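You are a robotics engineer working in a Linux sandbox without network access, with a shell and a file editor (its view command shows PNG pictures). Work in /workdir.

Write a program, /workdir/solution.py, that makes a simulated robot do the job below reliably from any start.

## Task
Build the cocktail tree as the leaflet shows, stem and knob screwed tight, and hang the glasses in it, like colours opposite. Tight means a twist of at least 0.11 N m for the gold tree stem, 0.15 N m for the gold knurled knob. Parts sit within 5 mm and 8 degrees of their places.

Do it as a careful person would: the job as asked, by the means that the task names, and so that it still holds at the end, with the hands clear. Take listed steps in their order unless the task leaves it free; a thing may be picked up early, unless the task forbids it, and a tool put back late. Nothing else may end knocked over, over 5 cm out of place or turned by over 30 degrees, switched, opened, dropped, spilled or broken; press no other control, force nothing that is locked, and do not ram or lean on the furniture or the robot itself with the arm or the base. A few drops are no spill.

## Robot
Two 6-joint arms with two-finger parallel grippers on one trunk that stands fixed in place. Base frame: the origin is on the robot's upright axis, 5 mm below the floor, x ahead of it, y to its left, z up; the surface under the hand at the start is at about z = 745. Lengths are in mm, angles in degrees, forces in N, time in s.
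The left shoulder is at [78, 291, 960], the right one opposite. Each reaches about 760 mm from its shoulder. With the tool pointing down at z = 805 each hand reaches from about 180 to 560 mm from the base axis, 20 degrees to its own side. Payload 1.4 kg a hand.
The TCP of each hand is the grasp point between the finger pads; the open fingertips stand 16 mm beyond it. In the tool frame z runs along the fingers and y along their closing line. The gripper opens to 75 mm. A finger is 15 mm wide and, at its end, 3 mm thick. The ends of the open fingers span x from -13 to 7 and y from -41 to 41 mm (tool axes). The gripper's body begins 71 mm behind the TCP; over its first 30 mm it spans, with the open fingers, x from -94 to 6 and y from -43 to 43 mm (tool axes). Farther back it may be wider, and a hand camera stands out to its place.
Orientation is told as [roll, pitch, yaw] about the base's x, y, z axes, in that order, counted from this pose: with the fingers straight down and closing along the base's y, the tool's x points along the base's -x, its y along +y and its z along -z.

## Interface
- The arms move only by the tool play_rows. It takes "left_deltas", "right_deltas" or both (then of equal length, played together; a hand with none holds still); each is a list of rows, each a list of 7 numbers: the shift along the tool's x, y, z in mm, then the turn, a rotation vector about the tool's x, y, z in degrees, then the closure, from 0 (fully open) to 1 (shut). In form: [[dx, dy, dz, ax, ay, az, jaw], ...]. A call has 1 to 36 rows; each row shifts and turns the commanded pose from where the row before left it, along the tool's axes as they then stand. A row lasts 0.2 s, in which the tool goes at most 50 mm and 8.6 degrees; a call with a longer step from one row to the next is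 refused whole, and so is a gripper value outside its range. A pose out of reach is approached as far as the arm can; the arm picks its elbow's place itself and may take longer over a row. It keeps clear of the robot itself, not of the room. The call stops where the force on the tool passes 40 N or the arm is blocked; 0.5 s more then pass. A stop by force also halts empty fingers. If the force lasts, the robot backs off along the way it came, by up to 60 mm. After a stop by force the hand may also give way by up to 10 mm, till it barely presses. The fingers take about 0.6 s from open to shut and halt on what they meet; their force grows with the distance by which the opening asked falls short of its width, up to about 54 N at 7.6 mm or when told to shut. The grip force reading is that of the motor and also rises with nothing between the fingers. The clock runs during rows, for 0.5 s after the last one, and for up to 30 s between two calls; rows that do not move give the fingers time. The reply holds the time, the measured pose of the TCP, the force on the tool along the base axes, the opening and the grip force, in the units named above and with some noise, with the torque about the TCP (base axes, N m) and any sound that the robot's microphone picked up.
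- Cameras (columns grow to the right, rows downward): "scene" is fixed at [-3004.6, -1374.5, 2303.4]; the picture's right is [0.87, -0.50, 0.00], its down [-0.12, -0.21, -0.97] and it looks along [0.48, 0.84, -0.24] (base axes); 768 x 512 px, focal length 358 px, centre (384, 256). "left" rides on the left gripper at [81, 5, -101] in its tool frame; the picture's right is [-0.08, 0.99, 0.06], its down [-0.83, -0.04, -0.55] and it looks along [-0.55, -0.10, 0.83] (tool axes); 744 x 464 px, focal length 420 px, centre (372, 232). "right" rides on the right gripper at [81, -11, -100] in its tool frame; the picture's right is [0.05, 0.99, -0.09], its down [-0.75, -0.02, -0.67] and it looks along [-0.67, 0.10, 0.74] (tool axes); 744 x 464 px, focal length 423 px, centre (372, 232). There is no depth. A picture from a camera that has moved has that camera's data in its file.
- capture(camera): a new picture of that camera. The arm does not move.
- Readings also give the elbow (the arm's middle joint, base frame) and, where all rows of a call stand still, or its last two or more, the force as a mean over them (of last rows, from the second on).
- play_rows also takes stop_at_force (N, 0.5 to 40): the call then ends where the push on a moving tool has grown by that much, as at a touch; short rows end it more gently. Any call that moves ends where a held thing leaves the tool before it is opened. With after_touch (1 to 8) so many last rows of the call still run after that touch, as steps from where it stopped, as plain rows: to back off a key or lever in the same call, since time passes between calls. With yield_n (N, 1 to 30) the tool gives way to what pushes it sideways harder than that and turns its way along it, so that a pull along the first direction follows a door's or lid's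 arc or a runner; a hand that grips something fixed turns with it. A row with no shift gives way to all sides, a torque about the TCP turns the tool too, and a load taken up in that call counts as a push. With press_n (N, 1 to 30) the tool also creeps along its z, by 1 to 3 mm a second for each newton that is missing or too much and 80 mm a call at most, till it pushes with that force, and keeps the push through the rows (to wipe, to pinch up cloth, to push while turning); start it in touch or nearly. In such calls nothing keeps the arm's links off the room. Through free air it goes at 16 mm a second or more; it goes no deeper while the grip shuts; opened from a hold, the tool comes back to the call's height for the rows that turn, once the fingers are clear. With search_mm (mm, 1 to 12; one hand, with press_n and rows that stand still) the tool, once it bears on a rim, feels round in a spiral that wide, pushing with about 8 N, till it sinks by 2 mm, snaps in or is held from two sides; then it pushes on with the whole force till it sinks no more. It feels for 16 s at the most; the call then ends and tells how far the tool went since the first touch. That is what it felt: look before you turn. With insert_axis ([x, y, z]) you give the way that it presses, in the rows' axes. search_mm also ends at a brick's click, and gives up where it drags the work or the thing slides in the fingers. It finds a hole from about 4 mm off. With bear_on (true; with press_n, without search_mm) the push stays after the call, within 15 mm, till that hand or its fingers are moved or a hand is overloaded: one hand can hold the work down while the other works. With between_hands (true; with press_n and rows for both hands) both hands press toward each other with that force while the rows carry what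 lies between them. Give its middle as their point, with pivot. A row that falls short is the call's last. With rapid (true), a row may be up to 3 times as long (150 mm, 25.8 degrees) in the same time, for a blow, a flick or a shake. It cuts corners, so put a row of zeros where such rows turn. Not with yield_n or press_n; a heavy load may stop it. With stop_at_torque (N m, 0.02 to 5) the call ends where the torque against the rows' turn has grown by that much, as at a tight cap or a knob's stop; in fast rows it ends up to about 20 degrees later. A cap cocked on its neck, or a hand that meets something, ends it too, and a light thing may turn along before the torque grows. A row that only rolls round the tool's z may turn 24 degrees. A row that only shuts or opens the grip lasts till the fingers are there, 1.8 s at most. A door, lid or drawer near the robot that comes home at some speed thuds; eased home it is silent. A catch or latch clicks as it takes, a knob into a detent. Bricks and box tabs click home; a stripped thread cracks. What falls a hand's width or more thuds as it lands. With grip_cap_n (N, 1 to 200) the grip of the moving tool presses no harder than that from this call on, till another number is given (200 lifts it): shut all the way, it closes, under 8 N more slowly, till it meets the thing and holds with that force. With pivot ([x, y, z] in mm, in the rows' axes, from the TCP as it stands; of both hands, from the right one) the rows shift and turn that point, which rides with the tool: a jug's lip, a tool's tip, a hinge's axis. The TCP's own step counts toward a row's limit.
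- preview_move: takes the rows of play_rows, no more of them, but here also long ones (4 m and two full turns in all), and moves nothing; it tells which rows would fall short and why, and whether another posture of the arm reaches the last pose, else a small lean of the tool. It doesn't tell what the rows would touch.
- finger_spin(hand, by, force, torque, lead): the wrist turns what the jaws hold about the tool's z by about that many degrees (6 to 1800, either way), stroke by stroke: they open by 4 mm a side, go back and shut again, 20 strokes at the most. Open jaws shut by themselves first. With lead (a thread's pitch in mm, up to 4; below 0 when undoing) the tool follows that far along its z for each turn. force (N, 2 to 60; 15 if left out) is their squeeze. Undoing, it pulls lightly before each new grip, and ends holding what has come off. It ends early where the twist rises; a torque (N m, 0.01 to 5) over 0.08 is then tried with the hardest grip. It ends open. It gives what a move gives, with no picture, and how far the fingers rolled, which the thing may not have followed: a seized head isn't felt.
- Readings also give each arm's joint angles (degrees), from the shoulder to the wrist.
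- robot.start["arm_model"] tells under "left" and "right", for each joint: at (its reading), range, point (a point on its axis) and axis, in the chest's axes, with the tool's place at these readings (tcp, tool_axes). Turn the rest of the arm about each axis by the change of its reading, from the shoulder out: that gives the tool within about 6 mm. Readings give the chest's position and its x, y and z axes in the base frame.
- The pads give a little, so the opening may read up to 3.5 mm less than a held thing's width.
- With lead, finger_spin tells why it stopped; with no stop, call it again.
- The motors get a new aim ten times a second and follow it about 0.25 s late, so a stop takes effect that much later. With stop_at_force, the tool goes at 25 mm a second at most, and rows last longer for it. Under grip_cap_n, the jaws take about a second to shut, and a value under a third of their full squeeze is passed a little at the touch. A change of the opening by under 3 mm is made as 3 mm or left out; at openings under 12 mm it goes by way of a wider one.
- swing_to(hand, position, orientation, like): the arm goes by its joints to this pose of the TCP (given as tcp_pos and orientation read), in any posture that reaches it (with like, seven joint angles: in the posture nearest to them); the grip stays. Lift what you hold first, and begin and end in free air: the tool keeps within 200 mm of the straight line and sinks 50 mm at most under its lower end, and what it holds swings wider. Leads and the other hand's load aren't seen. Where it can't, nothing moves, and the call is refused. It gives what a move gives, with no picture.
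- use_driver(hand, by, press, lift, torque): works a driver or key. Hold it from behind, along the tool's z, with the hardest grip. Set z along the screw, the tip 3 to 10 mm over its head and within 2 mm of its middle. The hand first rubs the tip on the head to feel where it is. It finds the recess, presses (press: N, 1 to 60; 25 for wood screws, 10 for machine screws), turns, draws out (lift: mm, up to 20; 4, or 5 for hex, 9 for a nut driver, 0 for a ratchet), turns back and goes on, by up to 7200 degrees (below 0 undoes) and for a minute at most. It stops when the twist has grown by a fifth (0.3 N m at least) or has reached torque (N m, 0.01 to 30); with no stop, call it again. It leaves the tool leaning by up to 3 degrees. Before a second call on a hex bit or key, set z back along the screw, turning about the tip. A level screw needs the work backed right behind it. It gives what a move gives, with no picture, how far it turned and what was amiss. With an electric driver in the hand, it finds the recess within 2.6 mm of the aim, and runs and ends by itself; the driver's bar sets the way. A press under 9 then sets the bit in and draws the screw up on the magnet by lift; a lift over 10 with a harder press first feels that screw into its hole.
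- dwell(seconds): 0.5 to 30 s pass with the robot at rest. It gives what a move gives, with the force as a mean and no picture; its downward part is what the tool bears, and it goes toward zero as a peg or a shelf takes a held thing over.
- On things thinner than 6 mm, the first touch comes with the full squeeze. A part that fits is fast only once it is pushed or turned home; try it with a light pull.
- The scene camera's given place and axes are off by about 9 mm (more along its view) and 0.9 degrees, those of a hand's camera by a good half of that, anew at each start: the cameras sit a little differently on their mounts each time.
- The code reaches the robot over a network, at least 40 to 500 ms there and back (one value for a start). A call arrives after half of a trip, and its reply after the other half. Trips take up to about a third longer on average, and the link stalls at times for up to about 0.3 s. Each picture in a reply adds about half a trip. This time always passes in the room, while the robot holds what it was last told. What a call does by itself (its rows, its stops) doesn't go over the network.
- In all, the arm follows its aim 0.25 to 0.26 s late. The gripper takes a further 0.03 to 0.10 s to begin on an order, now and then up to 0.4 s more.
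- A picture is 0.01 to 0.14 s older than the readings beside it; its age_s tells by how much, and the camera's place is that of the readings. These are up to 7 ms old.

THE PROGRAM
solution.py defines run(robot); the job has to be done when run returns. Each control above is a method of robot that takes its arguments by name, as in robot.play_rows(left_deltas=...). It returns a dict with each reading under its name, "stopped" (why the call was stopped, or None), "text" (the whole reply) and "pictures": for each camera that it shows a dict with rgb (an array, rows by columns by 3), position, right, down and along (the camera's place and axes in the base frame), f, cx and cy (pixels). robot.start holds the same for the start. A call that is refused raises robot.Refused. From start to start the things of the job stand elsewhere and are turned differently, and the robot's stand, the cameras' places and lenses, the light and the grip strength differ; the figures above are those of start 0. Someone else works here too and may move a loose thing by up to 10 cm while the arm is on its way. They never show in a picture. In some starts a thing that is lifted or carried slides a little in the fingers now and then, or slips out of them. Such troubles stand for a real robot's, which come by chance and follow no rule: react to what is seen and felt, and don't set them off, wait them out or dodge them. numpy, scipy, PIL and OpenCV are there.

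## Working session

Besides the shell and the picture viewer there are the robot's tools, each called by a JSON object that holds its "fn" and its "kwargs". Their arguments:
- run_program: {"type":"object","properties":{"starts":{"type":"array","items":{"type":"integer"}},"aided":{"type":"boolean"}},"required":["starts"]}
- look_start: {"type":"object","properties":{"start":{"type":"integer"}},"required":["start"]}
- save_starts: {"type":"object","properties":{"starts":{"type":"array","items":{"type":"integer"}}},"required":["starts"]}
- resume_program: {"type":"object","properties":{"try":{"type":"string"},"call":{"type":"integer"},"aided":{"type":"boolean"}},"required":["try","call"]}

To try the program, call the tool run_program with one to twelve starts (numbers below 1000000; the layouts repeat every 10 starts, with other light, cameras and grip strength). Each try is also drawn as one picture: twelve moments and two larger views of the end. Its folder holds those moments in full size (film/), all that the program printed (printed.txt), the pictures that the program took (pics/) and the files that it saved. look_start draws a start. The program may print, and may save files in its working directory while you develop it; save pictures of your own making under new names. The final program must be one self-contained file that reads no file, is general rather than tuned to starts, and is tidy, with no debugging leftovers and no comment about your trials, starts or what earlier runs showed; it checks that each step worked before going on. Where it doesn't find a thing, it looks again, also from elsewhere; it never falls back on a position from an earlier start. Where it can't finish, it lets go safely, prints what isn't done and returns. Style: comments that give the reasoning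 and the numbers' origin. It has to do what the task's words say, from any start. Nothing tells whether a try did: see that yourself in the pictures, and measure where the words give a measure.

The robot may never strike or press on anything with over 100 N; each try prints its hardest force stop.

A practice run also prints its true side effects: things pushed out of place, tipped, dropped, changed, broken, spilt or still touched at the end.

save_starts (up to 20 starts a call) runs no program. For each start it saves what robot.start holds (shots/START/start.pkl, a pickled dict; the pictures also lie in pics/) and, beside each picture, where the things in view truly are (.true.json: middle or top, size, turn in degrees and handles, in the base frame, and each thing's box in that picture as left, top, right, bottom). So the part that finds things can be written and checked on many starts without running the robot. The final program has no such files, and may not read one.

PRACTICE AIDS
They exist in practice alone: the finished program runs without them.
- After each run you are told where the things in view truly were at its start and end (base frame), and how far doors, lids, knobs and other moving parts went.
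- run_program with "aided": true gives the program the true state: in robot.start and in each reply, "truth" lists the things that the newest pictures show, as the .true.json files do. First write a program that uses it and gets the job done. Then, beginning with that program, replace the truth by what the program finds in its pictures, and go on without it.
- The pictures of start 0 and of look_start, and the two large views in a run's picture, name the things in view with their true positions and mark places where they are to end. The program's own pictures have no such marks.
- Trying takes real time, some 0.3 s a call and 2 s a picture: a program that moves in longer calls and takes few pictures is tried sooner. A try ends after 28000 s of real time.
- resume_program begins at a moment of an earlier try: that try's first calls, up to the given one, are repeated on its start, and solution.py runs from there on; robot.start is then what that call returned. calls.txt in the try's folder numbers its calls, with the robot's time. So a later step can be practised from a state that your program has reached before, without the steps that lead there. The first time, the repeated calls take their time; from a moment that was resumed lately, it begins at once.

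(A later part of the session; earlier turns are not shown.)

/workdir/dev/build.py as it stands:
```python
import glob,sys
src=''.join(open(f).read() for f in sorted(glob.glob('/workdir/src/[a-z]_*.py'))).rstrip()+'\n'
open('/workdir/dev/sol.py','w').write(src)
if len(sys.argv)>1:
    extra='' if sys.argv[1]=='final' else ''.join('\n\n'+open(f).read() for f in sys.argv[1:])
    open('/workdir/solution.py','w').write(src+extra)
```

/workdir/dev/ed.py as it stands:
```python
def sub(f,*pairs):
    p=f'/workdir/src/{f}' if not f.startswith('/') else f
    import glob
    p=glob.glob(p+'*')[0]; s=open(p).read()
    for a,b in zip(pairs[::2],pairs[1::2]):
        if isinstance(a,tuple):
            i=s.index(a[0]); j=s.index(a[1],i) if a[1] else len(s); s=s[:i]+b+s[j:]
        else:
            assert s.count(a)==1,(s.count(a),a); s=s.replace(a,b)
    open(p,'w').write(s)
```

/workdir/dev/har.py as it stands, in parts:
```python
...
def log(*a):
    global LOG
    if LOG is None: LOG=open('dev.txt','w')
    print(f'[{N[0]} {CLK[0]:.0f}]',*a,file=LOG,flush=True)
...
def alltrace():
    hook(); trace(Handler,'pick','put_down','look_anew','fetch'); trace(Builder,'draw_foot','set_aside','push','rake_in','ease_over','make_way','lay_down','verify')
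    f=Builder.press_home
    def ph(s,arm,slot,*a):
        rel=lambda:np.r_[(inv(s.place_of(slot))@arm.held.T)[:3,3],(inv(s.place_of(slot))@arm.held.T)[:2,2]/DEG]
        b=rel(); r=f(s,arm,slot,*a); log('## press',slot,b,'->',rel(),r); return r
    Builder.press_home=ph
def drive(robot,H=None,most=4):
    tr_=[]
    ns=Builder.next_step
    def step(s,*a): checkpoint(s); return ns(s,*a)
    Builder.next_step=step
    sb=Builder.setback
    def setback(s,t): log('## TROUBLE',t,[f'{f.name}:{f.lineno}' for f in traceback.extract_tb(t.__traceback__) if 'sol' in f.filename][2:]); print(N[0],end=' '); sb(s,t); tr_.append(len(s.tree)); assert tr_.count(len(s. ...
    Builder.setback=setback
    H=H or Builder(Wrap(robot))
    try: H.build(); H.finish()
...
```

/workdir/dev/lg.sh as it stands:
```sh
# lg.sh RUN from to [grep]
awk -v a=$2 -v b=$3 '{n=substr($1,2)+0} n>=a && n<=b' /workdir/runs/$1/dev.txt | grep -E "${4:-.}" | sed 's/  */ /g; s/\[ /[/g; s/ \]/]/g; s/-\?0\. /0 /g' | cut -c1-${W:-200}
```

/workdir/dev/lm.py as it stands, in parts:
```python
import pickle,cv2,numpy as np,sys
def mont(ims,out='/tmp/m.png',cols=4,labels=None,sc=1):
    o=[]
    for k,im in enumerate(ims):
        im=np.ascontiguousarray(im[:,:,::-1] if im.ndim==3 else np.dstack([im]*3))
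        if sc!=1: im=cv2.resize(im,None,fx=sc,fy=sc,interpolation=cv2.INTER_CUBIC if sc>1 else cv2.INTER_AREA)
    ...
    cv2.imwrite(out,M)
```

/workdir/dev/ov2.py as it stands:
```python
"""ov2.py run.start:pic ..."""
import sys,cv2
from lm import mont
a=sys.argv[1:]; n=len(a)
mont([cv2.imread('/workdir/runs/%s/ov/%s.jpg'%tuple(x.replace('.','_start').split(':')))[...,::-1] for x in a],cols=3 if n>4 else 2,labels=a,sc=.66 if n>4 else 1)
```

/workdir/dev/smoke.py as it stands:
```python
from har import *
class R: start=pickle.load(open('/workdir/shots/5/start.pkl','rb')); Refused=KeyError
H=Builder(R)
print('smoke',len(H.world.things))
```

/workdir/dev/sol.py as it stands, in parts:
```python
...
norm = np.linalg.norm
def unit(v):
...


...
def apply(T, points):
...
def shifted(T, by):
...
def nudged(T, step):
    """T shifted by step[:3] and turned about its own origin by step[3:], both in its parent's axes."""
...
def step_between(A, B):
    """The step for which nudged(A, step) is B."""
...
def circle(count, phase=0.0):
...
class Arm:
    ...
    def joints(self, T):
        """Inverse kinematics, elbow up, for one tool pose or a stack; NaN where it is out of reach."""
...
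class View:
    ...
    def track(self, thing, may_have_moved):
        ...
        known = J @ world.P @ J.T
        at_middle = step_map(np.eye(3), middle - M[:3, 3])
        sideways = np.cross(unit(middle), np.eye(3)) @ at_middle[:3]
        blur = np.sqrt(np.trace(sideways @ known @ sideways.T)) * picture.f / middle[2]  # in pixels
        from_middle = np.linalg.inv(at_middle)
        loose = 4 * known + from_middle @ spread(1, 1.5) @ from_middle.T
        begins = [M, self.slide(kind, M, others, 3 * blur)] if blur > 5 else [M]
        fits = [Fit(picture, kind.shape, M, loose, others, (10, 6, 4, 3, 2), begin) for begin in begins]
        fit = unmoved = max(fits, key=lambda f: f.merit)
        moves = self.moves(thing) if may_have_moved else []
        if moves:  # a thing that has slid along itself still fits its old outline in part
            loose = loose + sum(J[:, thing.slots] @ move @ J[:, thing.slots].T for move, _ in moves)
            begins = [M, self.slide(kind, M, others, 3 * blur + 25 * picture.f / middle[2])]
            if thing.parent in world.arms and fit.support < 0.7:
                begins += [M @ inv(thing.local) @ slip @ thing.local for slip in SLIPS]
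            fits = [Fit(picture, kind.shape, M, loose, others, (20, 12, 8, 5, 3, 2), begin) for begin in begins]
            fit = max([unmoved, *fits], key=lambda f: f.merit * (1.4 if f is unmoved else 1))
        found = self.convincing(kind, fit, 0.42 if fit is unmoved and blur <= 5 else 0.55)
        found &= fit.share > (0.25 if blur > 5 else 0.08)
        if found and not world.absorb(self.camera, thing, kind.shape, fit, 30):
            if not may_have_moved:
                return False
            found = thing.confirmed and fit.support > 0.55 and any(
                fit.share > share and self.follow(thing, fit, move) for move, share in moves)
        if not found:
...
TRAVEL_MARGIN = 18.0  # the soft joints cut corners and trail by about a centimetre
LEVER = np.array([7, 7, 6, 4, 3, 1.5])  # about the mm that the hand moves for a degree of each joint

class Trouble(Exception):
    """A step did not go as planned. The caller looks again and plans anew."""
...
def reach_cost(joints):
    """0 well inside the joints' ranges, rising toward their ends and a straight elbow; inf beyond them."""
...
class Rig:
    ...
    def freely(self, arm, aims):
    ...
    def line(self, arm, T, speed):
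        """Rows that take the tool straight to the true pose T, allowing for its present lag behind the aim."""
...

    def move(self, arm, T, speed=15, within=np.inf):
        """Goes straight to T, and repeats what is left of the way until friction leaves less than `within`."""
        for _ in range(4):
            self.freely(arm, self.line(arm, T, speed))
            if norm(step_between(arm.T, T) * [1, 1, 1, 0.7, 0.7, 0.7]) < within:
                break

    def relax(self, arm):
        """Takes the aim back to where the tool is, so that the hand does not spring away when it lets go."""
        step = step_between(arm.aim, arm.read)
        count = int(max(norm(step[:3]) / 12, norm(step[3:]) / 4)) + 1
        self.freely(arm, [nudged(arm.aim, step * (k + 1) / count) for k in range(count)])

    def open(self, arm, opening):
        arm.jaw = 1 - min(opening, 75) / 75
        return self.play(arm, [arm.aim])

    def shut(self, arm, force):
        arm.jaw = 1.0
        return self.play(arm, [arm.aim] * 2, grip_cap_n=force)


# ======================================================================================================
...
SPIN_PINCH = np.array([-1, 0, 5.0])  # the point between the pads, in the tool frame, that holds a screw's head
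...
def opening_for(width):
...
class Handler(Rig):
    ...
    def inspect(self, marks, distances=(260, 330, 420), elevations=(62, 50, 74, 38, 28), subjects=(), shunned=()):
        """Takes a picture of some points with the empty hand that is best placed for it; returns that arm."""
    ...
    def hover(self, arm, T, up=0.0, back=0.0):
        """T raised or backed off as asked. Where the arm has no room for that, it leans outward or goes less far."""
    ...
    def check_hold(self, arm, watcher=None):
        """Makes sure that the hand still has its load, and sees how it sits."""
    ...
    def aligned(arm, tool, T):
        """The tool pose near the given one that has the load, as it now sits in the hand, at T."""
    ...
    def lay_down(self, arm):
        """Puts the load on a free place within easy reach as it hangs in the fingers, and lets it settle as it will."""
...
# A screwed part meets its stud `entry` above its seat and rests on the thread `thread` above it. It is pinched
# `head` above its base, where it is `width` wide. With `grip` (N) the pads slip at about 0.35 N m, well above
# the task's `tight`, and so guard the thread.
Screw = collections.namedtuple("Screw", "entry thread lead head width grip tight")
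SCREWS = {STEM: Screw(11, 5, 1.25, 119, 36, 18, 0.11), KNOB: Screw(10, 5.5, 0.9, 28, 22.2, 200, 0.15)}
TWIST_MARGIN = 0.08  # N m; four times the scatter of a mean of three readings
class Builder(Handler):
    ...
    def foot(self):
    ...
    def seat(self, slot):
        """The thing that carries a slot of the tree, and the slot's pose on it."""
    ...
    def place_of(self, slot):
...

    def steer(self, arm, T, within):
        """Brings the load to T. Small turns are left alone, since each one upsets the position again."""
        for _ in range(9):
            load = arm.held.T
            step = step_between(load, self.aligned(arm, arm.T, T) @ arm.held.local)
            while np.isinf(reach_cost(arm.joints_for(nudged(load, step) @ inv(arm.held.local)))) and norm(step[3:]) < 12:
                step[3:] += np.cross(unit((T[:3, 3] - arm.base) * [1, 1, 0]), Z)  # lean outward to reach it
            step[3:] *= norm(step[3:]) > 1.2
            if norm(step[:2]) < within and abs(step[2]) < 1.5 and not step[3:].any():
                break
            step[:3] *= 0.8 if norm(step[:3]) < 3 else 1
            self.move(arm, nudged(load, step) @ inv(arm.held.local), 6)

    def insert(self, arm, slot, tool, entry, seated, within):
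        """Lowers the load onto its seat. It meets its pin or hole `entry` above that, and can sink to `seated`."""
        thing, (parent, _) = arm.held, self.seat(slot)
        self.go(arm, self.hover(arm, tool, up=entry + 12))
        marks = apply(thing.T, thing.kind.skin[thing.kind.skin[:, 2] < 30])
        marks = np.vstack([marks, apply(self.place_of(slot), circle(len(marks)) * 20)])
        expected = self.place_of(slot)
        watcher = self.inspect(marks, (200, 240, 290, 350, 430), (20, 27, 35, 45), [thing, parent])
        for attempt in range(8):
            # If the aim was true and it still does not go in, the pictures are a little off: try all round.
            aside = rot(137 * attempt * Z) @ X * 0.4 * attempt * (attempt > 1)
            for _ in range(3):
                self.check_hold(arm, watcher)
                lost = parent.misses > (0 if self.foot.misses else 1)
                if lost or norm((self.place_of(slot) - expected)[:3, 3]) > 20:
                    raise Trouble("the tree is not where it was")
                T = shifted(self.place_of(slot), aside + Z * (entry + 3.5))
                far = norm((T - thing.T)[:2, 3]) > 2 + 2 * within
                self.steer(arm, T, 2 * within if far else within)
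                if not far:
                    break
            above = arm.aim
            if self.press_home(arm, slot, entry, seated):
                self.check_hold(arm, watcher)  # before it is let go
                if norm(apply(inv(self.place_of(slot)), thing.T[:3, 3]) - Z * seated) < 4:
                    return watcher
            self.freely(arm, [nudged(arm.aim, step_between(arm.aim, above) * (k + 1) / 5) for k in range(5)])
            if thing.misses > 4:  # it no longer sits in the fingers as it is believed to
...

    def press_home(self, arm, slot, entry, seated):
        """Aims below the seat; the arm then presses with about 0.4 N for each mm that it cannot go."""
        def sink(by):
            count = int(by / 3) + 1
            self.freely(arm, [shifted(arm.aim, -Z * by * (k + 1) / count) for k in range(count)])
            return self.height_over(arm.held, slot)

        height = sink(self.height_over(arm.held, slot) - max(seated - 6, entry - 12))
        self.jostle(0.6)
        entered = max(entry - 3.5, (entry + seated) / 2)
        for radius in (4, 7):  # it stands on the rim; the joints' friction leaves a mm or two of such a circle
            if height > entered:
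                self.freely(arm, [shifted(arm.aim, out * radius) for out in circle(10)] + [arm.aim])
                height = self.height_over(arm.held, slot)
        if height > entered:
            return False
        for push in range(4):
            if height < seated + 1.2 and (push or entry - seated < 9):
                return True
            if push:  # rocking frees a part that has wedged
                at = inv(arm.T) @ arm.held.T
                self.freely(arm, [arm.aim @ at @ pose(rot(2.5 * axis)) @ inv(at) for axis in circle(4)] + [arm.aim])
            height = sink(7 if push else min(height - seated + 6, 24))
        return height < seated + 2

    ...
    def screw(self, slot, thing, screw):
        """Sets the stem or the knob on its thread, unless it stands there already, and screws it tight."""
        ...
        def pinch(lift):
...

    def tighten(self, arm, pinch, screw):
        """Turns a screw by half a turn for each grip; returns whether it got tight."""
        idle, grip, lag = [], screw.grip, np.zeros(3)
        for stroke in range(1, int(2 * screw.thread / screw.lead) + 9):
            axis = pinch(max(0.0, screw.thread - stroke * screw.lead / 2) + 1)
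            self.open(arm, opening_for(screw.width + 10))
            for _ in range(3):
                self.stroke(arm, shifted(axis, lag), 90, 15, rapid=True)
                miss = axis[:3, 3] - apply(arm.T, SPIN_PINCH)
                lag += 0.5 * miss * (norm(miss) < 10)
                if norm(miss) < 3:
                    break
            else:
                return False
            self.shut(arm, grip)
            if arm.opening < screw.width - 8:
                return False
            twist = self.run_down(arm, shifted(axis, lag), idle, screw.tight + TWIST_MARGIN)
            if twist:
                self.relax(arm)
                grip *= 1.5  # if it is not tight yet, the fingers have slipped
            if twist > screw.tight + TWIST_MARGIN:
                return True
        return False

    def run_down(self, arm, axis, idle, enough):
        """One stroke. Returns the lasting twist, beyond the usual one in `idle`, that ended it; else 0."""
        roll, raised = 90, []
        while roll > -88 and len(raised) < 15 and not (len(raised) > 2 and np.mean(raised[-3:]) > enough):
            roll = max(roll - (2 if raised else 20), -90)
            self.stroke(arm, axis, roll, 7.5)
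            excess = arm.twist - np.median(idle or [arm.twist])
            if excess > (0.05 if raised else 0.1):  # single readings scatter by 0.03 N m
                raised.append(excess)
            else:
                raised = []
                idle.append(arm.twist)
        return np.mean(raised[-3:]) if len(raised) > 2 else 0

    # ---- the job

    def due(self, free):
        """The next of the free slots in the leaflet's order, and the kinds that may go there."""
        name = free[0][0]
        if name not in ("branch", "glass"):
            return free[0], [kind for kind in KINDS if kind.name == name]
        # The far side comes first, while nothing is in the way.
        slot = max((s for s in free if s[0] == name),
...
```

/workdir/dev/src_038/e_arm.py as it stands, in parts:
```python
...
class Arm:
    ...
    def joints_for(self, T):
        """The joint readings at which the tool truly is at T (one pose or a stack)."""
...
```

```bash
cd /workdir/dev; cat > hv.py <<'E'
import sys,cv2
from lm import mont
a=sys.argv[1:]; ims=[]; L=[]
for x in a:
    r,n=x.replace('.','_start').split(':')
    for p in (f'/workdir/runs/{r}/ov/{n}.jpg',f'/tmp/hf/{r}_{n}.jpg'):
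        ims.append(cv2.imread(p)[:400,130:614,::-1]); L.append(x)
mont(ims,cols=4,labels=L,sc=.8)
E
python3 hv.py 037.108:135 034.18:83 034.17:48 029.21:47 029.0:19 034.18:94
```

```text
(no output)
```

View /tmp/m.png

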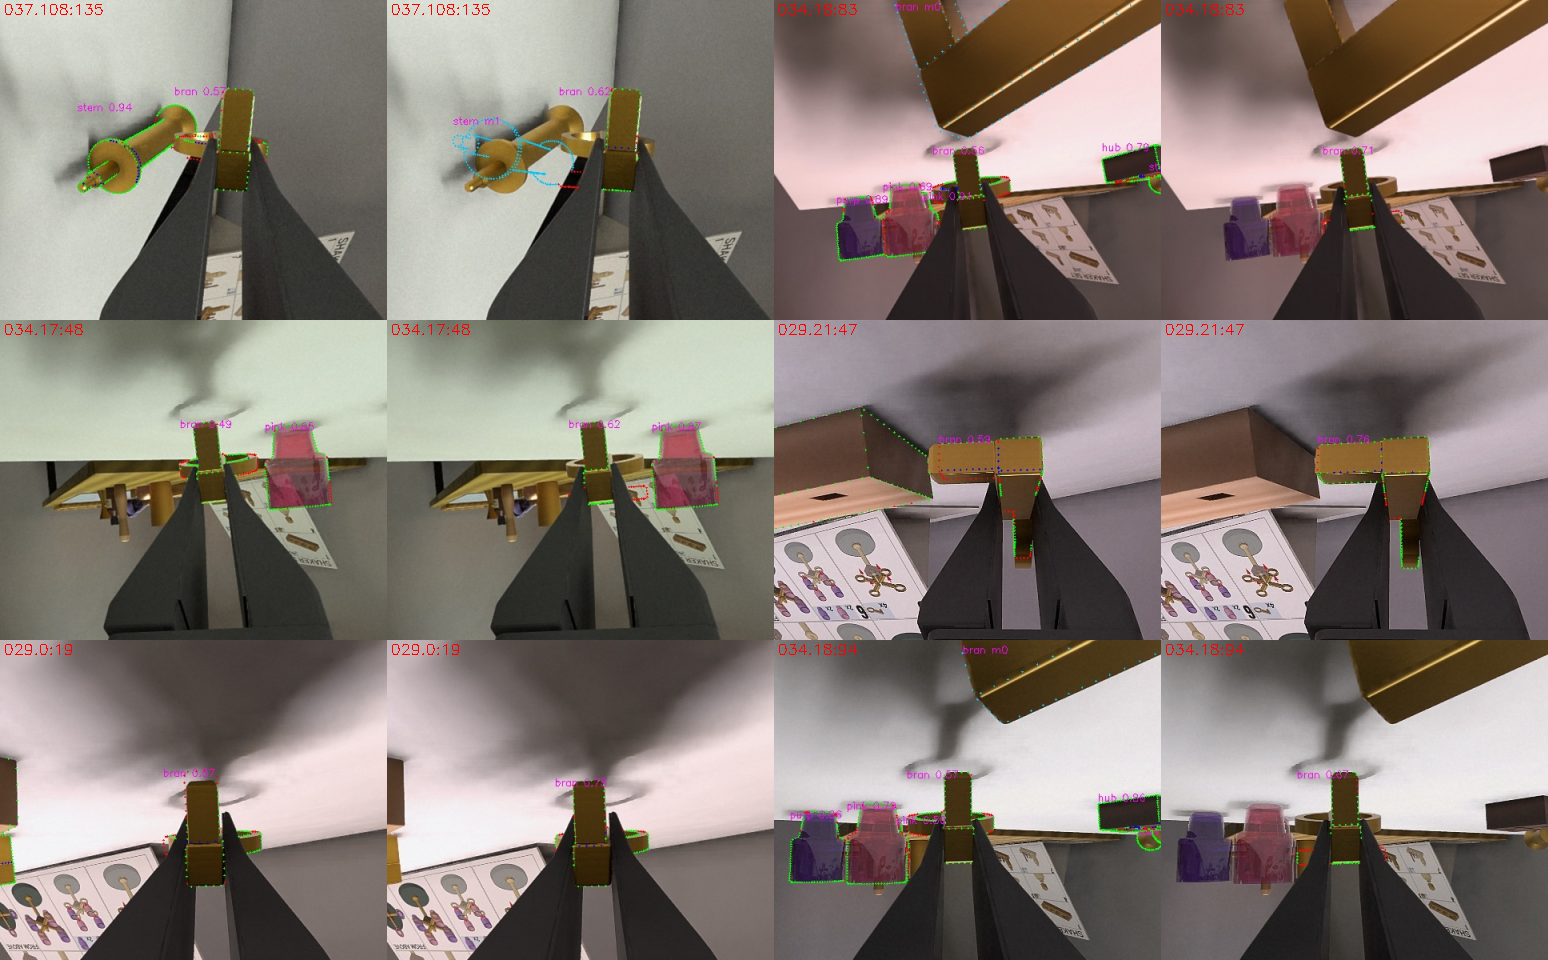

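```bash
cd /workdir/dev; cat > e1.py <<'E'
from ed import sub
sub('f_world','''max(fits, key=lambda f: f.merit)''','''max(fits, key=lambda f: f.count * f.support)''',
'''key=lambda f: f.merit * (1.4 if f is unmoved else 1))''','''key=lambda f: f.count * f.support * (1.3 if f is unmoved else 1))''')
sub('g_motion',('''    def move(self, arm, T''','''    def open(self'''),
'''    def move(self, arm, T, speed=15, within=np.inf):
        """Goes straight to T, and repeats what is left of the way until friction leaves less than `within`."""
        begin = arm.aim
        for repeat in range(4):
            self.freely(arm, self.line(arm, T, speed))
            left = norm(step_between(arm.T, T) * [1, 1, 1, 0.7, 0.7, 0.7])
            if left < within:
                break
            if repeat and left > HELD_UP:
                self.glide(arm, begin)
                raise Trouble(f"the {arm.name} hand was held up by something")

    def glide(self, arm, aim):
        step = step_between(arm.aim, aim)
        count = int(max(norm(step[:3]) / 10, norm(step[3:]) / 4)) + 1
        self.freely(arm, [nudged(arm.aim, step * (k + 1) / count) for k in range(count)])

    def relax(self, arm):
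        """Takes the aim back to where the tool is, so that the hand does not spring away when it lets go."""
        self.glide(arm, arm.read)

''','''LEVER = np''','''HELD_UP = 8.0  # friction alone never leaves this much of a way that has been asked for twice
LEVER = np''')
sub('j_build',('''    def steer(''','''    def press_home('''),
'''    def steer(self, arm, T, within):
        """Brings the load to T; tells whether it moved freely. Small turns are left alone, since each one upsets
        the position again."""
        lag = (arm.aim - arm.read)[:3, 3]
        for _ in range(9):
            load = arm.held.T
            step = step_between(load, self.aligned(arm, arm.T, T) @ arm.held.local)
            while norm(step[3:]) < 12 and np.isinf(reach_cost(arm.joints_for(nudged(load, step) @ inv(load) @ arm.T))):
                step[3:] += np.cross(unit((T[:3, 3] - arm.base) * [1, 1, 0]), Z)  # lean outward to reach it
            step[3:] *= norm(step[3:]) > 1.2
            if norm(step[:2]) < within and abs(step[2]) < 1.5 and not step[3:].any():
                break
            step[:3] *= 0.8 if norm(step[:3]) < 3 else 1
            self.move(arm, nudged(load, step) @ inv(arm.held.local), 6)
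            if norm((arm.aim - arm.read)[:3, 3] - lag) > 2.5 * HELD_UP:
                return False
        return True

    def insert(self, arm, slot, tool, entry, seated, within):
        """Lowers the load onto its seat. It meets its pin or hole `entry` above that, and can sink to `seated`."""
        thing, (parent, _) = arm.held, self.seat(slot)
        self.go(arm, self.hover(arm, tool, up=entry + 16))  # a load may have slid down by 10 mm on the way
        marks = apply(thing.T, thing.kind.skin[thing.kind.skin[:, 2] < 30])
        marks = np.vstack([marks, apply(self.place_of(slot), circle(len(marks)) * 20)])
        expected, clear = self.place_of(slot), arm.aim
        watcher = self.inspect(marks, (200, 240, 290, 350, 430), (20, 27, 35, 45), [thing, parent])

        def line_up(aside):
            for _ in range(3):
                self.check_hold(arm, watcher)
                lost = parent.misses > (0 if self.foot.misses else 1)
                if lost or norm((self.place_of(slot) - expected)[:3, 3]) > 20:
                    raise Trouble("the tree is not where it was")
                T = shifted(self.place_of(slot), aside + Z * (entry + 3.5))
                far = norm((T - thing.T)[:2, 3]) > 2 + 2 * within
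                if thing.misses > 1 or not self.steer(arm, T, 2 * within if far else within):
                    return False
                if not far:
                    break
            return True

        for attempt in range(8):
            # If the aim was true and it still does not go in, the pictures are a little off: try all round.
            if line_up(rot(137 * attempt * Z) @ X * 0.4 * attempt * (attempt > 1)):
                above = arm.aim
                if self.press_home(arm, slot, entry, seated):
                    self.check_hold(arm, watcher)  # before it is let go
                    if thing.misses < 2 and norm(apply(inv(self.place_of(slot)), thing.T[:3, 3]) - Z * seated) < 4:
                        return watcher
                self.glide(arm, above)
            else:
                self.glide(arm, clear)
            if thing.misses > 3:  # neither camera finds it as it is believed to sit in the fingers
                break
        self.lay_down(arm)  # to be taken afresh
        raise Trouble(f"the {thing.kind.name} does not go onto its seat")

''',
('''    def tighten(''','''    # ---- the job'''),
'''    def tighten(self, arm, pinch, screw):
        """Turns a screw by half a turn for each grip; returns whether it got tight."""
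        grip, lag = screw.grip, np.zeros(3)
        for stroke in range(1, int(2 * screw.thread / screw.lead) + 9):
            axis = pinch(max(0.0, screw.thread - stroke * screw.lead / 2) + 1)
            self.open(arm, opening_for(screw.width + 10))
            for _ in range(3):
                self.stroke(arm, shifted(axis, lag), 90, 15, rapid=True)
                miss = axis[:3, 3] - apply(arm.T, SPIN_PINCH)
                lag += 0.5 * miss * (norm(miss) < 10)
                if norm(miss) < 3:
                    break
            else:
                return False
            self.shut(arm, grip)
            if arm.opening < screw.width - 8:
                return False
            twist = self.run_down(arm, shifted(axis, lag), screw.tight + TWIST_MARGIN)
            if twist > TWIST_MARGIN:
                self.relax(arm)
                grip = min(200, 1.3 * grip)  # if it is not tight yet, the fingers have slipped
            if twist > screw.tight + TWIST_MARGIN:
                return True
        return False

    def run_down(self, arm, axis, enough):
        """One stroke. Returns the greatest twist, beyond the arm's idle one, that lasted for three readings."""
        roll, raised, most, begin = 90, [], 0, apply(arm.T, SPIN_PINCH)
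        while roll > -88 and len(raised) < 15 and most <= enough:
            roll = max(roll - (2 if raised else 20), -90)
            self.stroke(arm, axis, roll, 7.5)
            excess = arm.twist - np.median(arm.idle_twists or [arm.twist])
            if norm(apply(arm.T, SPIN_PINCH) - begin) > HELD_UP:  # slipping pads roll off sideways
                break
            if excess > (0.05 if raised else 0.1):  # single readings scatter by 0.03 N m
                raised.append(excess)
                most = max(most, sum(raised[-3:]) / 3)
            elif most > TWIST_MARGIN:  # the pads have begun to slip
                break
            else:
                raised = []
                arm.idle_twists.append(arm.twist)
        return most

''','''119, 36, 18, 0.11)''','''119, 36, 21, 0.11)''','''slip at about 0.35 N m''','''slip at about 0.4 N m''')
E
python3 e1.py; sed -n 60,95p ../src/e_arm.py
```

```text
        return np.stack([sum((np.cross(at - pivot, -Z * newton / 1000) * axis).sum(-1) for newton, at in weights[k:])
                         for k, pivot, axis in zip((0, 0, 1, 2, 3, 3), self.pivots, self.axes)], axis=-1)


class Arm:
    """One arm. `read` and `aim` are tool poses as the robot counts them; true_pose() corrects such a pose."""

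    def __init__(self, name, start):
        self.name, self.side = name, 1 if name == "left" else -1
        self.base = np.array(start["chest position"]) + [60, 300 * self.side, 0]
        self.errors, self.wobble = np.zeros(len(ERROR_SPREAD)), np.zeros(6)
        self.note(start)
        self.aim, self.adrift, self.jaw = self.read, False, 1 - min(self.opening, 75) / 75
        self.lens = {key: start["pictures"][name][key] for key in ("f", "cx", "cy")}
        model = start["arm_model"][name]
        exact = pose(Rotation.from_matrix(np.array(model["tool_axes"]).T).as_matrix(), self.read[:3, 3])
        self.told_mount = inv(exact) @ camera_pose(start["pictures"][name])
        self.pictured_at, self.whites, self.held = self.joints(self.read), [], None

    def note(self, reply):
        turn = Rotation.from_euler("xyz", reply[self.name + "_orientation"], degrees=True).as_matrix()
        self.read = pose(turn @ DOWN, reply[self.name + "_tcp_pos"])
        self.opening, self.twist = reply[self.name + "_width"], reply[self.name + "_ft_torque"][2]

    def joints(self, T):
        """Inverse kinematics, elbow up, for one tool pose or a stack; NaN where it is out of reach."""
        x, z = T[..., :3, 0], T[..., :3, 2]
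        knuckle = T[..., :3, 3] - TOOL_LENGTH * z - TOOL_ASIDE * x - self.base
        out = unit(knuckle * [1, 1, 0])
        pitch = (np.arctan2((z * out).sum(-1), z[..., 2]) + 0.5) % (2 * np.pi) - 0.5
        under = np.cos(pitch)[..., None] * out - np.sin(pitch)[..., None] * Z
        r = (knuckle * out).sum(-1) - SHOULDER_OUT - WRIST * np.sin(pitch)
        h = knuckle[..., 2] - WRIST * np.cos(pitch)
        cosine = (r * r + h * h - UPPER_ARM ** 2 - FOREARM ** 2) / (2 * UPPER_ARM * FOREARM)
        bend = np.arccos(np.where(abs(cosine) <= 1.002, np.clip(cosine, -1, 1), np.nan))
        lift = np.arctan2(r, h) - np.arctan2(FOREARM * np.sin(bend), UPPER_ARM + FOREARM * np.cos(bend))
```

```bash
cd /workdir/dev; cat > e1.py <<'E'
from ed import sub
sub('e_arm','''self.pictured_at, self.whites, self.held = self.joints(self.read), [], None''','''self.pictured_at, self.whites, self.idle_twists, self.held = self.joints(self.read), [], [], None''')
sub('/workdir/dev/har.py','''    Builder.press_home=ph
''','''    Builder.press_home=ph
    f2=Builder.steer
    def st(s,arm,*a):
        l=(arm.aim-arm.read)[:3,3]; r=f2(s,arm,*a); log('## steer',round(norm((arm.aim-arm.read)[:3,3]-l),1),r); return r
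    Builder.steer=st
    f3=Builder.run_down
    def rd(s,arm,*a):
        b=apply(arm.T,SPIN_PINCH); r=f3(s,arm,*a); log('## run_down',round(norm(apply(arm.T,SPIN_PINCH)-b),1),round(r,2)); return r
    Builder.run_down=rd
''')
E
python3 e1.py; python3 build.py; python3 smoke.py; cat ../solution.py
```

```text
smoke 3
import sys; sys.path.insert(0,'/workdir/dev')
from har import *
alltrace()
def run(robot):
    limit(1500); drive(robot,most=7)
```

{"fn": "run_program", "kwargs": {"starts": [111,116,48,101], "aided": true}}

```text
start 111: the program ran to its end; ended at 1398 s after 861 calls; force stops 0; side effects: none; picture: runs/039_start111/film.png
truly, at the start (base frame, mm): marble tree foot middle [541.0, -76.0, 758.0], turned -83.0 degrees; walnut hub middle [419.0, -465.0, 751.0], turned 64.0 degrees; gold tree branch middle [329.0, 20.0, 743.0], turned -166.0 degrees; purple cordial glass middle [569.0, -301.0, 775.0], turned -115.0 degrees; gold tree branch middle [383.0, 188.0, 743.0], turned -103.0 degrees; pink cordial glass middle [550.0, -406.0, 775.0], turned 10.0 degrees; gold tree branch middle [561.0, 189.0, 757.0], turned -104.0 degrees; purple cordial glass middle [545.0, -537.0, 775.0], turned 93.0 degrees; gold tree branch middle [515.0, 304.0, 749.0], turned -39.0 degrees; pink cordial glass middle [323.0, -144.0, 775.0], turned 165.0 degrees; gold tree stem middle [382.0, -115.0, 757.0], turned 99.0 degrees; gold knurled knob middle [362.0, -320.0, 749.0], turned 28.0 degrees; beech branch rest middle [505.0, 166.0, 750.0], turned -92.0 degrees
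truly, at the end (base frame, mm): marble tree foot middle [445.0, -214.0, 758.0], turned -63.0 degrees; walnut hub middle [445.0, -214.0, 901.0], turned -32.0 degrees; gold tree branch middle [482.0, -156.0, 910.0], turned 58.0 degrees; purple cordial glass middle [499.0, -128.0, 934.0], turned 16.0 degrees; gold tree branch middle [504.0, -251.0, 910.0], turned -32.0 degrees; pink cordial glass middle [360.0, -160.0, 934.0], turned 96.0 degrees; gold tree branch middle [386.0, -177.0, 910.0], turned 148.0 degrees; purple cordial glass middle [392.0, -299.0, 934.0], turned 18.0 degrees; gold tree branch middle [408.0, -273.0, 910.0], turned -122.0 degrees; pink cordial glass middle [531.0, -267.0, 934.0], turned -65.0 degrees; gold tree stem middle [445.0, -214.0, 846.0], turned -139.0 degrees; gold knurled knob middle [445.0, -214.0, 936.0], turned 96.0 degrees
521 Setback: the left arm was stopped on its way: stopped in row 8 (left hand): the held thing left the tool; the commanded pose is now the measured one.
The tree is built and the glasses hang in it.
[861] END 11 pics 178 cpu 111

start 116: the program ran to its end; ended at 1542 s after 796 calls; force stops 0; side effects: none; picture: runs/039_start116/film.png
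truly, at the start (base frame, mm): marble tree foot middle [493.0, -29.0, 761.0], turned -70.0 degrees; walnut hub middle [321.0, -246.0, 754.0], turned -5.0 degrees; gold tree branch middle [365.0, 289.0, 760.0], turned -81.0 degrees; purple cordial glass middle [405.0, -407.0, 778.0], turned -23.0 degrees; gold tree branch middle [495.0, 424.0, 746.0], turned -135.0 degrees; pink cordial glass middle [616.0, -246.0, 778.0], turned -58.0 degrees; gold tree branch middle [567.0, 177.0, 746.0], turned 129.0 degrees; purple cordial glass middle [511.0, -233.0, 778.0], turned 163.0 degrees; gold tree branch middle [252.0, 193.0, 746.0], turned 180.0 degrees; pink cordial glass middle [497.0, -419.0, 778.0], turned -35.0 degrees; gold tree stem middle [302.0, -20.0, 760.0], turned 118.0 degrees; gold knurled knob middle [297.0, -152.0, 752.0], turned -67.0 degrees; beech branch rest middle [411.0, 233.0, 753.0], turned -105.0 degrees
truly, at the end (base frame, mm): marble tree foot middle [381.0, -42.0, 761.0], turned -85.0 degrees; walnut hub middle [381.0, -42.0, 904.0], turned 174.0 degrees; gold tree branch middle [450.0, -49.0, 913.0], turned -6.0 degrees; purple cordial glass middle [482.0, -52.0, 937.0], turned -29.0 degrees; gold tree branch middle [312.0, -34.0, 913.0], turned 174.0 degrees; pink cordial glass middle [370.0, -141.0, 937.0], turned -81.0 degrees; gold tree branch middle [374.0, -111.0, 913.0], turned -96.0 degrees; purple cordial glass middle [281.0, -30.0, 937.0], turned -54.0 degrees; gold tree branch middle [389.0, 27.0, 913.0], turned 84.0 degrees; pink cordial glass middle [392.0, 59.0, 937.0], turned -17.0 degrees; gold tree stem middle [381.0, -42.0, 849.0], turned -157.0 degrees; gold knurled knob middle [381.0, -42.0, 940.0], turned 60.0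 degrees; beech branch rest middle [411.0, 233.0, 753.0], turned -105.0 degrees
512 Setback: the branch cannot be taken as planned.
539 Setback: the branch cannot be taken as planned.
The tree is built and the glasses hang in it.
[796] END 11 pics 157 cpu 100

start 48: the program ran to its end; ended at 1962 s after 1172 calls; force stops 0; side effects: none; picture: runs/039_start48/film.png
truly, at the start (base frame, mm): marble tree foot middle [664.0, 77.0, 763.0], turned -79.0 degrees; walnut hub middle [857.0, -115.0, 755.0], turned 60.0 degrees; gold tree branch middle [619.0, 423.0, 763.0], turned -150.0 degrees; purple cordial glass middle [693.0, -125.0, 779.0], turned -10.0 degrees; gold tree branch middle [766.0, 276.0, 747.0], turned 100.0 degrees; pink cordial glass middle [507.0, -111.0, 779.0], turned 68.0 degrees; gold tree branch middle [486.0, 217.0, 747.0], turned -88.0 degrees; purple cordial glass middle [834.0, -11.0, 779.0], turned 65.0 degrees; gold tree branch middle [659.0, 272.0, 763.0], turned 162.0 degrees; pink cordial glass middle [678.0, -272.0, 779.0], turned 55.0 degrees; gold tree stem middle [901.0, -302.0, 761.0], turned 142.0 degrees; gold knurled knob middle [488.0, 90.0, 754.0], turned -97.0 degrees; beech branch rest middle [624.0, 393.0, 754.0], turned -67.0 degrees
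truly, at the end (base frame, mm): marble tree foot middle [462.0, 198.0, 763.0], turned -19.0 degrees; walnut hub middle [462.0, 198.0, 905.0], turned -149.0 degrees; gold tree branch middle [427.0, 258.0, 914.0], turned 121.0 degrees; purple cordial glass middle [549.0, 250.0, 939.0], turned -79.0 degrees; gold tree branch middle [522.0, 234.0, 914.0], turned 31.0 degrees; pink cordial glass middle [412.0, 285.0, 939.0], turned -163.0 degrees; gold tree branch middle [498.0, 138.0, 914.0], turned -59.0 degrees; purple cordial glass middle [376.0, 147.0, 939.0], turned 41.0 degrees; gold tree branch middle [403.0, 162.0, 914.0], turned -149.0 degrees; pink cordial glass middle [514.0, 110.0, 939.0], turned 56.0 degrees; gold tree stem middle [462.0, 198.0, 850.0], turned -96.0 degrees; gold knurled knob middle [462.0, 198.0, 941.0], turned -154.0 degrees
410 Setback: the right hand was held up by something.
The tree is built and the glasses hang in it.
[1172] END 11 pics 242 cpu 272

start 101: the program ran to its end; ended at 1512 s after 813 calls; force stops 0; side effects: none; picture: runs/039_start101/film.png
truly, at the start (base frame, mm): marble tree foot middle [541.0, -76.0, 753.0], turned -83.0 degrees; walnut hub middle [419.0, -465.0, 746.0], turned 64.0 degrees; gold tree branch middle [329.0, 20.0, 738.0], turned -166.0 degrees; purple cordial glass middle [569.0, -301.0, 770.0], turned -115.0 degrees; gold tree branch middle [383.0, 188.0, 738.0], turned -103.0 degrees; pink cordial glass middle [550.0, -406.0, 770.0], turned 10.0 degrees; gold tree branch middle [561.0, 189.0, 751.0], turned -104.0 degrees; purple cordial glass middle [545.0, -537.0, 770.0], turned 93.0 degrees; gold tree branch middle [515.0, 304.0, 744.0], turned -39.0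 degrees; pink cordial glass middle [323.0, -144.0, 770.0], turned 165.0 degrees; gold tree stem middle [382.0, -115.0, 751.0], turned 99.0 degrees; gold knurled knob middle [362.0, -320.0, 744.0], turned 28.0 degrees; beech branch rest middle [505.0, 166.0, 745.0], turned -92.0 degrees
truly, at the end (base frame, mm): marble tree foot middle [453.0, -218.0, 753.0], turned -70.0 degrees; walnut hub middle [453.0, -218.0, 896.0], turned -33.0 degrees; gold tree branch middle [511.0, -256.0, 904.0], turned -33.0 degrees; purple cordial glass middle [537.0, -274.0, 929.0], turned -159.0 degrees; gold tree branch middle [490.0, -160.0, 904.0], turned 57.0 degrees; pink cordial glass middle [399.0, -303.0, 929.0], turned -104.0 degrees; gold tree branch middle [394.0, -181.0, 904.0], turned 147.0 degrees; purple cordial glass middle [369.0, -164.0, 929.0], turned -10.0 degrees; gold tree branch middle [415.0, -277.0, 904.0], turned -123.0 degrees; pink cordial glass middle [508.0, -133.0, 929.0], turned -12.0 degrees; gold tree stem middle [453.0, -218.0, 841.0], turned -35.0 degrees; gold knurled knob middle [453.0, -218.0, 931.0], turned 107.0 degrees
24 Setback: the left arm was stopped on its way: stopped in row 5 (left hand): the held thing left the tool; the commanded pose is now the measured one.
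The tree is built and the glasses hang in it.
[813] END 11 pics 160 cpu 115
```

```bash
cd /workdir/dev; for r in 111 116 48 101; do echo $r $(grep "## steer" ../runs/039_start$r/dev.txt | awk '{printf "%s%s ",$5,($6=="True"?"":"F")}'); echo $(grep "## run_down" ../runs/039_start$r/dev.txt | awk '{printf "%s/%s ",$5,$6}'); grep "## press\|TROUBLE" ../runs/039_start$r/dev.txt | grep -v True | cut -c1-200; done; python3 tw.py 039;  W=170 bash lg.sh 039_start48 402 410;  W=170 bash lg.sh 039_start116 508 512; W=170 bash lg.sh 039_start116 536 539
```

```text
111 0.8 1.2 0.9 4.4 5.1 1.2 1.9 1.9 4.8 2.3 1.2 2.4 2.2 5.2
0.6/0 1.8/0 3.9/0 1.6/0 2.5/0 0.5/0 1.0/0 1.3/0.21 2.0/0 0.7/0 1.8/0 1.9/0 1.0/0 0.6/0 2.0/0 0.8/0 0.8/0 2.2/0 1.9/0 1.3/0.34
[521 865] ## TROUBLE the left arm was stopped on its way: stopped in row 8 (left hand): the held thing left the tool; the commanded pose is now the measured one ['fit:2427', 'fetch:2010', 'put_down:19
116 0.7 0.7 0.3 1.1 2.7 0.6 1.7 3.3 2.2 1.9 4.1 1.4 2.0 3.1
1.7/0 3.0/0 2.2/0 2.9/0 2.7/0 2.8/0 2.9/0.04 1.7/0.24 0.7/0 3.7/0 1.9/0 0.8/0 1.0/0 2.1/0 1.1/0 2.2/0 2.3/0 0.5/0 1.0/0 1.5/0.26
[123 253] ## press ('stem', 0) [ 0.3  0.4 15.3  0.3  0. ] -> [ 0.7  3.5 11.1 -0.4 -1.2] False
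[512 1003] ## TROUBLE the branch cannot be taken as planned ['fit:2427', 'fetch:2005', 'pick:1916', 'approach:1895']
[539 1050] ## TROUBLE the branch cannot be taken as planned ['fit:2427', 'fetch:2005', 'pick:1916', 'approach:1895']
48 4.1 0.0 1.4 1.1 4.1 0.0 4.7 0.0 4.0 0.0 3.9 6.4 1.1 6.9 2.3 0.0 3.4 0.7
3.2/0 2.9/0 2.1/0 1.0/0 5.7/0 4.6/0 4.3/0.06 4.5/0.19 3.3/0 3.7/0 1.4/0 1.2/0 3.0/0 3.1/0 3.1/0 1.3/0 3.7/0 2.1/0 2.4/0 0.9/0.4
[410 726] ## TROUBLE the right hand was held up by something ['draw_nearer:2219', 'rake_in:2236', 'push:2040', 'move:1388']
[974 1672] ## press ('branch', 2) [-0.3 -0.4 22.8  0.3  0. ] -> [-1.1  0.  20.2  1.1 -0.5] False
101 2.4 0.0 4.3 0.3 1.0 0.2 5.2 1.3 0.2 7.2 0.8 5.0 2.2 1.2 2.7
3.5/0 2.7/0 4.9/0 5.8/0 5.3/0 2.3/0 4.3/0.04 1.5/0.31 1.5/0 0.6/0 1.6/0 1.3/0 1.8/0 0.9/0 0.9/0 1.2/0 0.7/0 2.2/0 0.9/0.05 0.5/0.28
[24 56] ## TROUBLE the left arm was stopped on its way: stopped in row 5 (left hand): the held thing left the tool; the commanded pose is now the measured one ['set_aside:2166', 'put_down:1973', 'go:1
[161 328] ## press ('stem', 0) [ 0.   0.1 13.9  0.9 -0.8] -> [ 2.4  1.  11.2  0.1 -1.2] False
[605 1143] ## press ('branch', 2) [ 0.   0.6 23.3 -0.1  0. ] -> [-0.9  1.  19.7  0.7 -0.6] False
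039_start101 K52N:33,40,28
039_start111 S22N:35,25,22 K52N:41,36,39
039_start116 S20N:40,28,25
039_start48 S17N:30,26,18 K57N:46,35,56
[402 713] PIC 91 r 0.3s 3 HELD bran[0 0 -0.1 0 0 -0.1] s0.80/0.67; hub[6.3 16.3 0 0 0 4.1] s0.99/0.52
[402 713] >> push right hub[756.6 22.6 755.6]
[403 713] PIC 92 r 0.2s 3 HELD bran[0 0 -0.1 0 0 -0.1] s0.77/0.65
[404 718] r 3 [-4.8 0 23. -6.9 -3.7 -2.7] 1.0 -> [731.2 -65. 868.] [-50.2 -1.1 113.8] F [-4.6 -2.4 0.] t -0.02 w 11.0 58.1 
[405 718] PIC 93 r 0.2s 3 HELD bran[0.1 0 -0.1 0 0 0.] s0.76/0.64
[406 722] r 3 [0.4 11.3 8.6 -0.1 -0.1 -0.1] 1.0 -> [731. -65.8 857.3] [-50.3 -1.1 113.7] F [-0.1 0.5 -0.6] t -0.03 w 11.0 58.0 
[407 723] r 3 [0.7 12.8 13.4 -2.3 -0.1 -0.3] 1.0 -> [735.6 -63.6 843.9] [-49.3 -0.8 114.1] F [-3.6 -2.1 0.6] t 0.0 w 11.0 57.6 
[408 724] r 1 [0.6 5.8 1.1 -1.3 0 0.2] 1.0 -> [732.8 -65. 834.4] [-47.2 -1. 114.1] F [2.7 1.4 -0.8] t 0.0 w 11.0 58.3 
[409 724] r 1 [0.4 -3.4 -2.9 0.8 0.1 0.1] 1.0 -> [731.3 -67. 828.2] [-46.6 -1. 114.] F [4.7 1.2 -0.1] t -0.02 w 11.0 57.6 
[410 726] r 2 [-1.7 -14.8 -11.9 2.9 0 -0.1] 1.0 -> [730 -66.1 845.7] [-49.3 -0.9 114.1] F [1.9 0.7 -0.5] t 0.02 w 11.0 58.1 
[410 726] ## TROUBLE the right hand was held up by something ['draw_nearer:2219', 'rake_in:2236', 'push:2040', 'move:1388']
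[508 991] PIC 76 l 0.2s 3 bran[-0.6 5.7 -0.7 -0.2 -0.3 -5.5] s0.99/0.85
[508 991] >> pick right branch[401.6 -278.6 746.5] 
[509 999] l 26 [639. 422. -458. -20.4 41.7 -129.7] 0.64 -> [303.7 365.5 1108.9] [0.3 -40.4 14.6] F [1.3 -0.4 2.] t 0.01 w 27.2 0.1 
[510 1000] l {'position': [303.7, 365.5, 1108.9], 'orientation': [0.29999999999999727, -40.4, 14.600000000000005], 'like': [-14.926127260241161, -24.94252303526225, 0.0, 
[511 1003] r 10 [22.3 103. 316.2 -12.7 37.2 -36.3] 0.4 -> [393.8 -282.4 816.1] [-0.2 -1.8 22.8] F [3.7 -0.9 0.] t 0.01 w 45.0 0.1 
[512 1003] PIC 77 r 0.6s 5 bran[4.8 1.9 18.9 -158.5 -72.4 43.1] s0.87/0.85
[512 1003] ## TROUBLE the branch cannot be taken as planned ['fit:2427', 'fetch:2005', 'pick:1916', 'approach:1895']
[536 1048] r 4 [-0.7 -0.4 -38.2 0 0 -0.] 0.65 -> [269.2 -454.4 795.7] [-0.2 6.6 58.6] F [0 -0.7 -2.] t 0.01 w 25.8 0.2 
[537 1048] PIC 82 r 0.2s 3 
[537 1048] >> pick right branch[281.1 -438.3 747.6] 
[538 1050] r 3 [-5.1 -2.5 -18.3 0.2 -7. 0.] 0.4 -> [274.5 -448.9 813.1] [-0.2 0 58.4] F [-0.2 0.7 -1.5] t -0.03 w 44.8 0.1 
[539 1050] PIC 83 r 0.6s 3 bran[2.3 4.6 17.4 -87. -151.1 43.7] s0.88/0.88
[539 1050] ## TROUBLE the branch cannot be taken as planned ['fit:2427', 'fetch:2005', 'pick:1916', 'approach:1895']
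```

```bash
cd /workdir/dev; python3 ov2.py 039.116:75 039.116:76 039.116:77 039.116:81 039.116:82 039.116:83; W=150 bash lg.sh 039_start116 485 560 '>>|PIC|##'
```

```text
[488 941] PIC 71 l 0.3s 8 
[489 941] PIC 72 r 0.3s 7 
[489 941] >> verify 
[489 941] >> fetch branch[362.1 288.7 759.1] 
[489 941] >> pick left branch[362.1 288.7 759.1] 
[493 959] PIC 73 l 0.6s 3 bran[-0.9 4.4 2. 0.4 -0.1 0.1] s0.76/0.76
[499 967] PIC 74 l 0.2s 3 HELD bran[0.4 -0.1 0 -0.8 0.1 -0.3] s0.78/0.43
[499 967] >> put_down left stop[356.8 -304.9 762.3][0.4 -0.4 0.8] 
[502 982] PIC 75 l 0.3s 3 HELD bran[5. 0.1 2.8 0.6 -0.9 0.1] s0.74/0.44
[508 991] PIC 76 l 0.2s 3 bran[-0.6 5.7 -0.7 -0.2 -0.3 -5.5] s0.99/0.85
[508 991] >> pick right branch[401.6 -278.6 746.5] 
[512 1003] PIC 77 r 0.6s 5 bran[4.8 1.9 18.9 -158.5 -72.4 43.1] s0.87/0.85
[512 1003] ## TROUBLE the branch cannot be taken as planned ['fit:2427', 'fetch:2005', 'pick:1916', 'approach:1895']
[513 1007] >> fetch branch[407.5 -276. 770.7] 
[513 1007] >> pick right branch[407.5 -276. 770.7] 
[515 1012] PIC 78 r 1.1s 7 bran[-3.3 -1.5 -18.2 158.5 72.8 -43.8] s0.96/0.94
[517 1016] PIC 79 r 0.2s 7 
[523 1024] PIC 80 r 0.3s 3 HELD bran[0.8 -0.1 -0.8 -0.4 0.1 -0.] s0.71/0.43
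[523 1024] >> put_down right stop[255.1 -483.2 762.5][0.5 0.8 0.4] 
[525 1030] PIC 81 r 0.3s 3 HELD bran[0.2 0 -0.6 0 0.2 0.] s0.70/0.42
[528 1035] >> ease_over right [45. -26. 0.]
[537 1048] PIC 82 r 0.2s 3 
[537 1048] >> pick right branch[281.1 -438.3 747.6] 
[539 1050] PIC 83 r 0.6s 3 bran[2.3 4.6 17.4 -87. -151.1 43.7] s0.88/0.88
[539 1050] ## TROUBLE the branch cannot be taken as planned ['fit:2427', 'fetch:2005', 'pick:1916', 'approach:1895']
[540 1054] >> fetch branch[284. -432.4 770.9] 
[540 1054] >> pick right branch[284. -432.4 770.9] 
[542 1064] PIC 84 r 0.1s 1 
[547 1071] PIC 85 r 0.2s 1 HELD bran[0.2 0.2 1.2 -0.6 2.6 -0.7] s0.83/0.31
[547 1071] >> put_down right stop[470.2 -320 762.6][0.9 0 0.4] 
[549 1080] PIC 86 r 0.3s 1 HELD bran[1.2 -0.2 -0.3 -0.1 3.1 0.] s0.88/0.31
[552 1085] >> ease_over right [0 -52. 0.]
```

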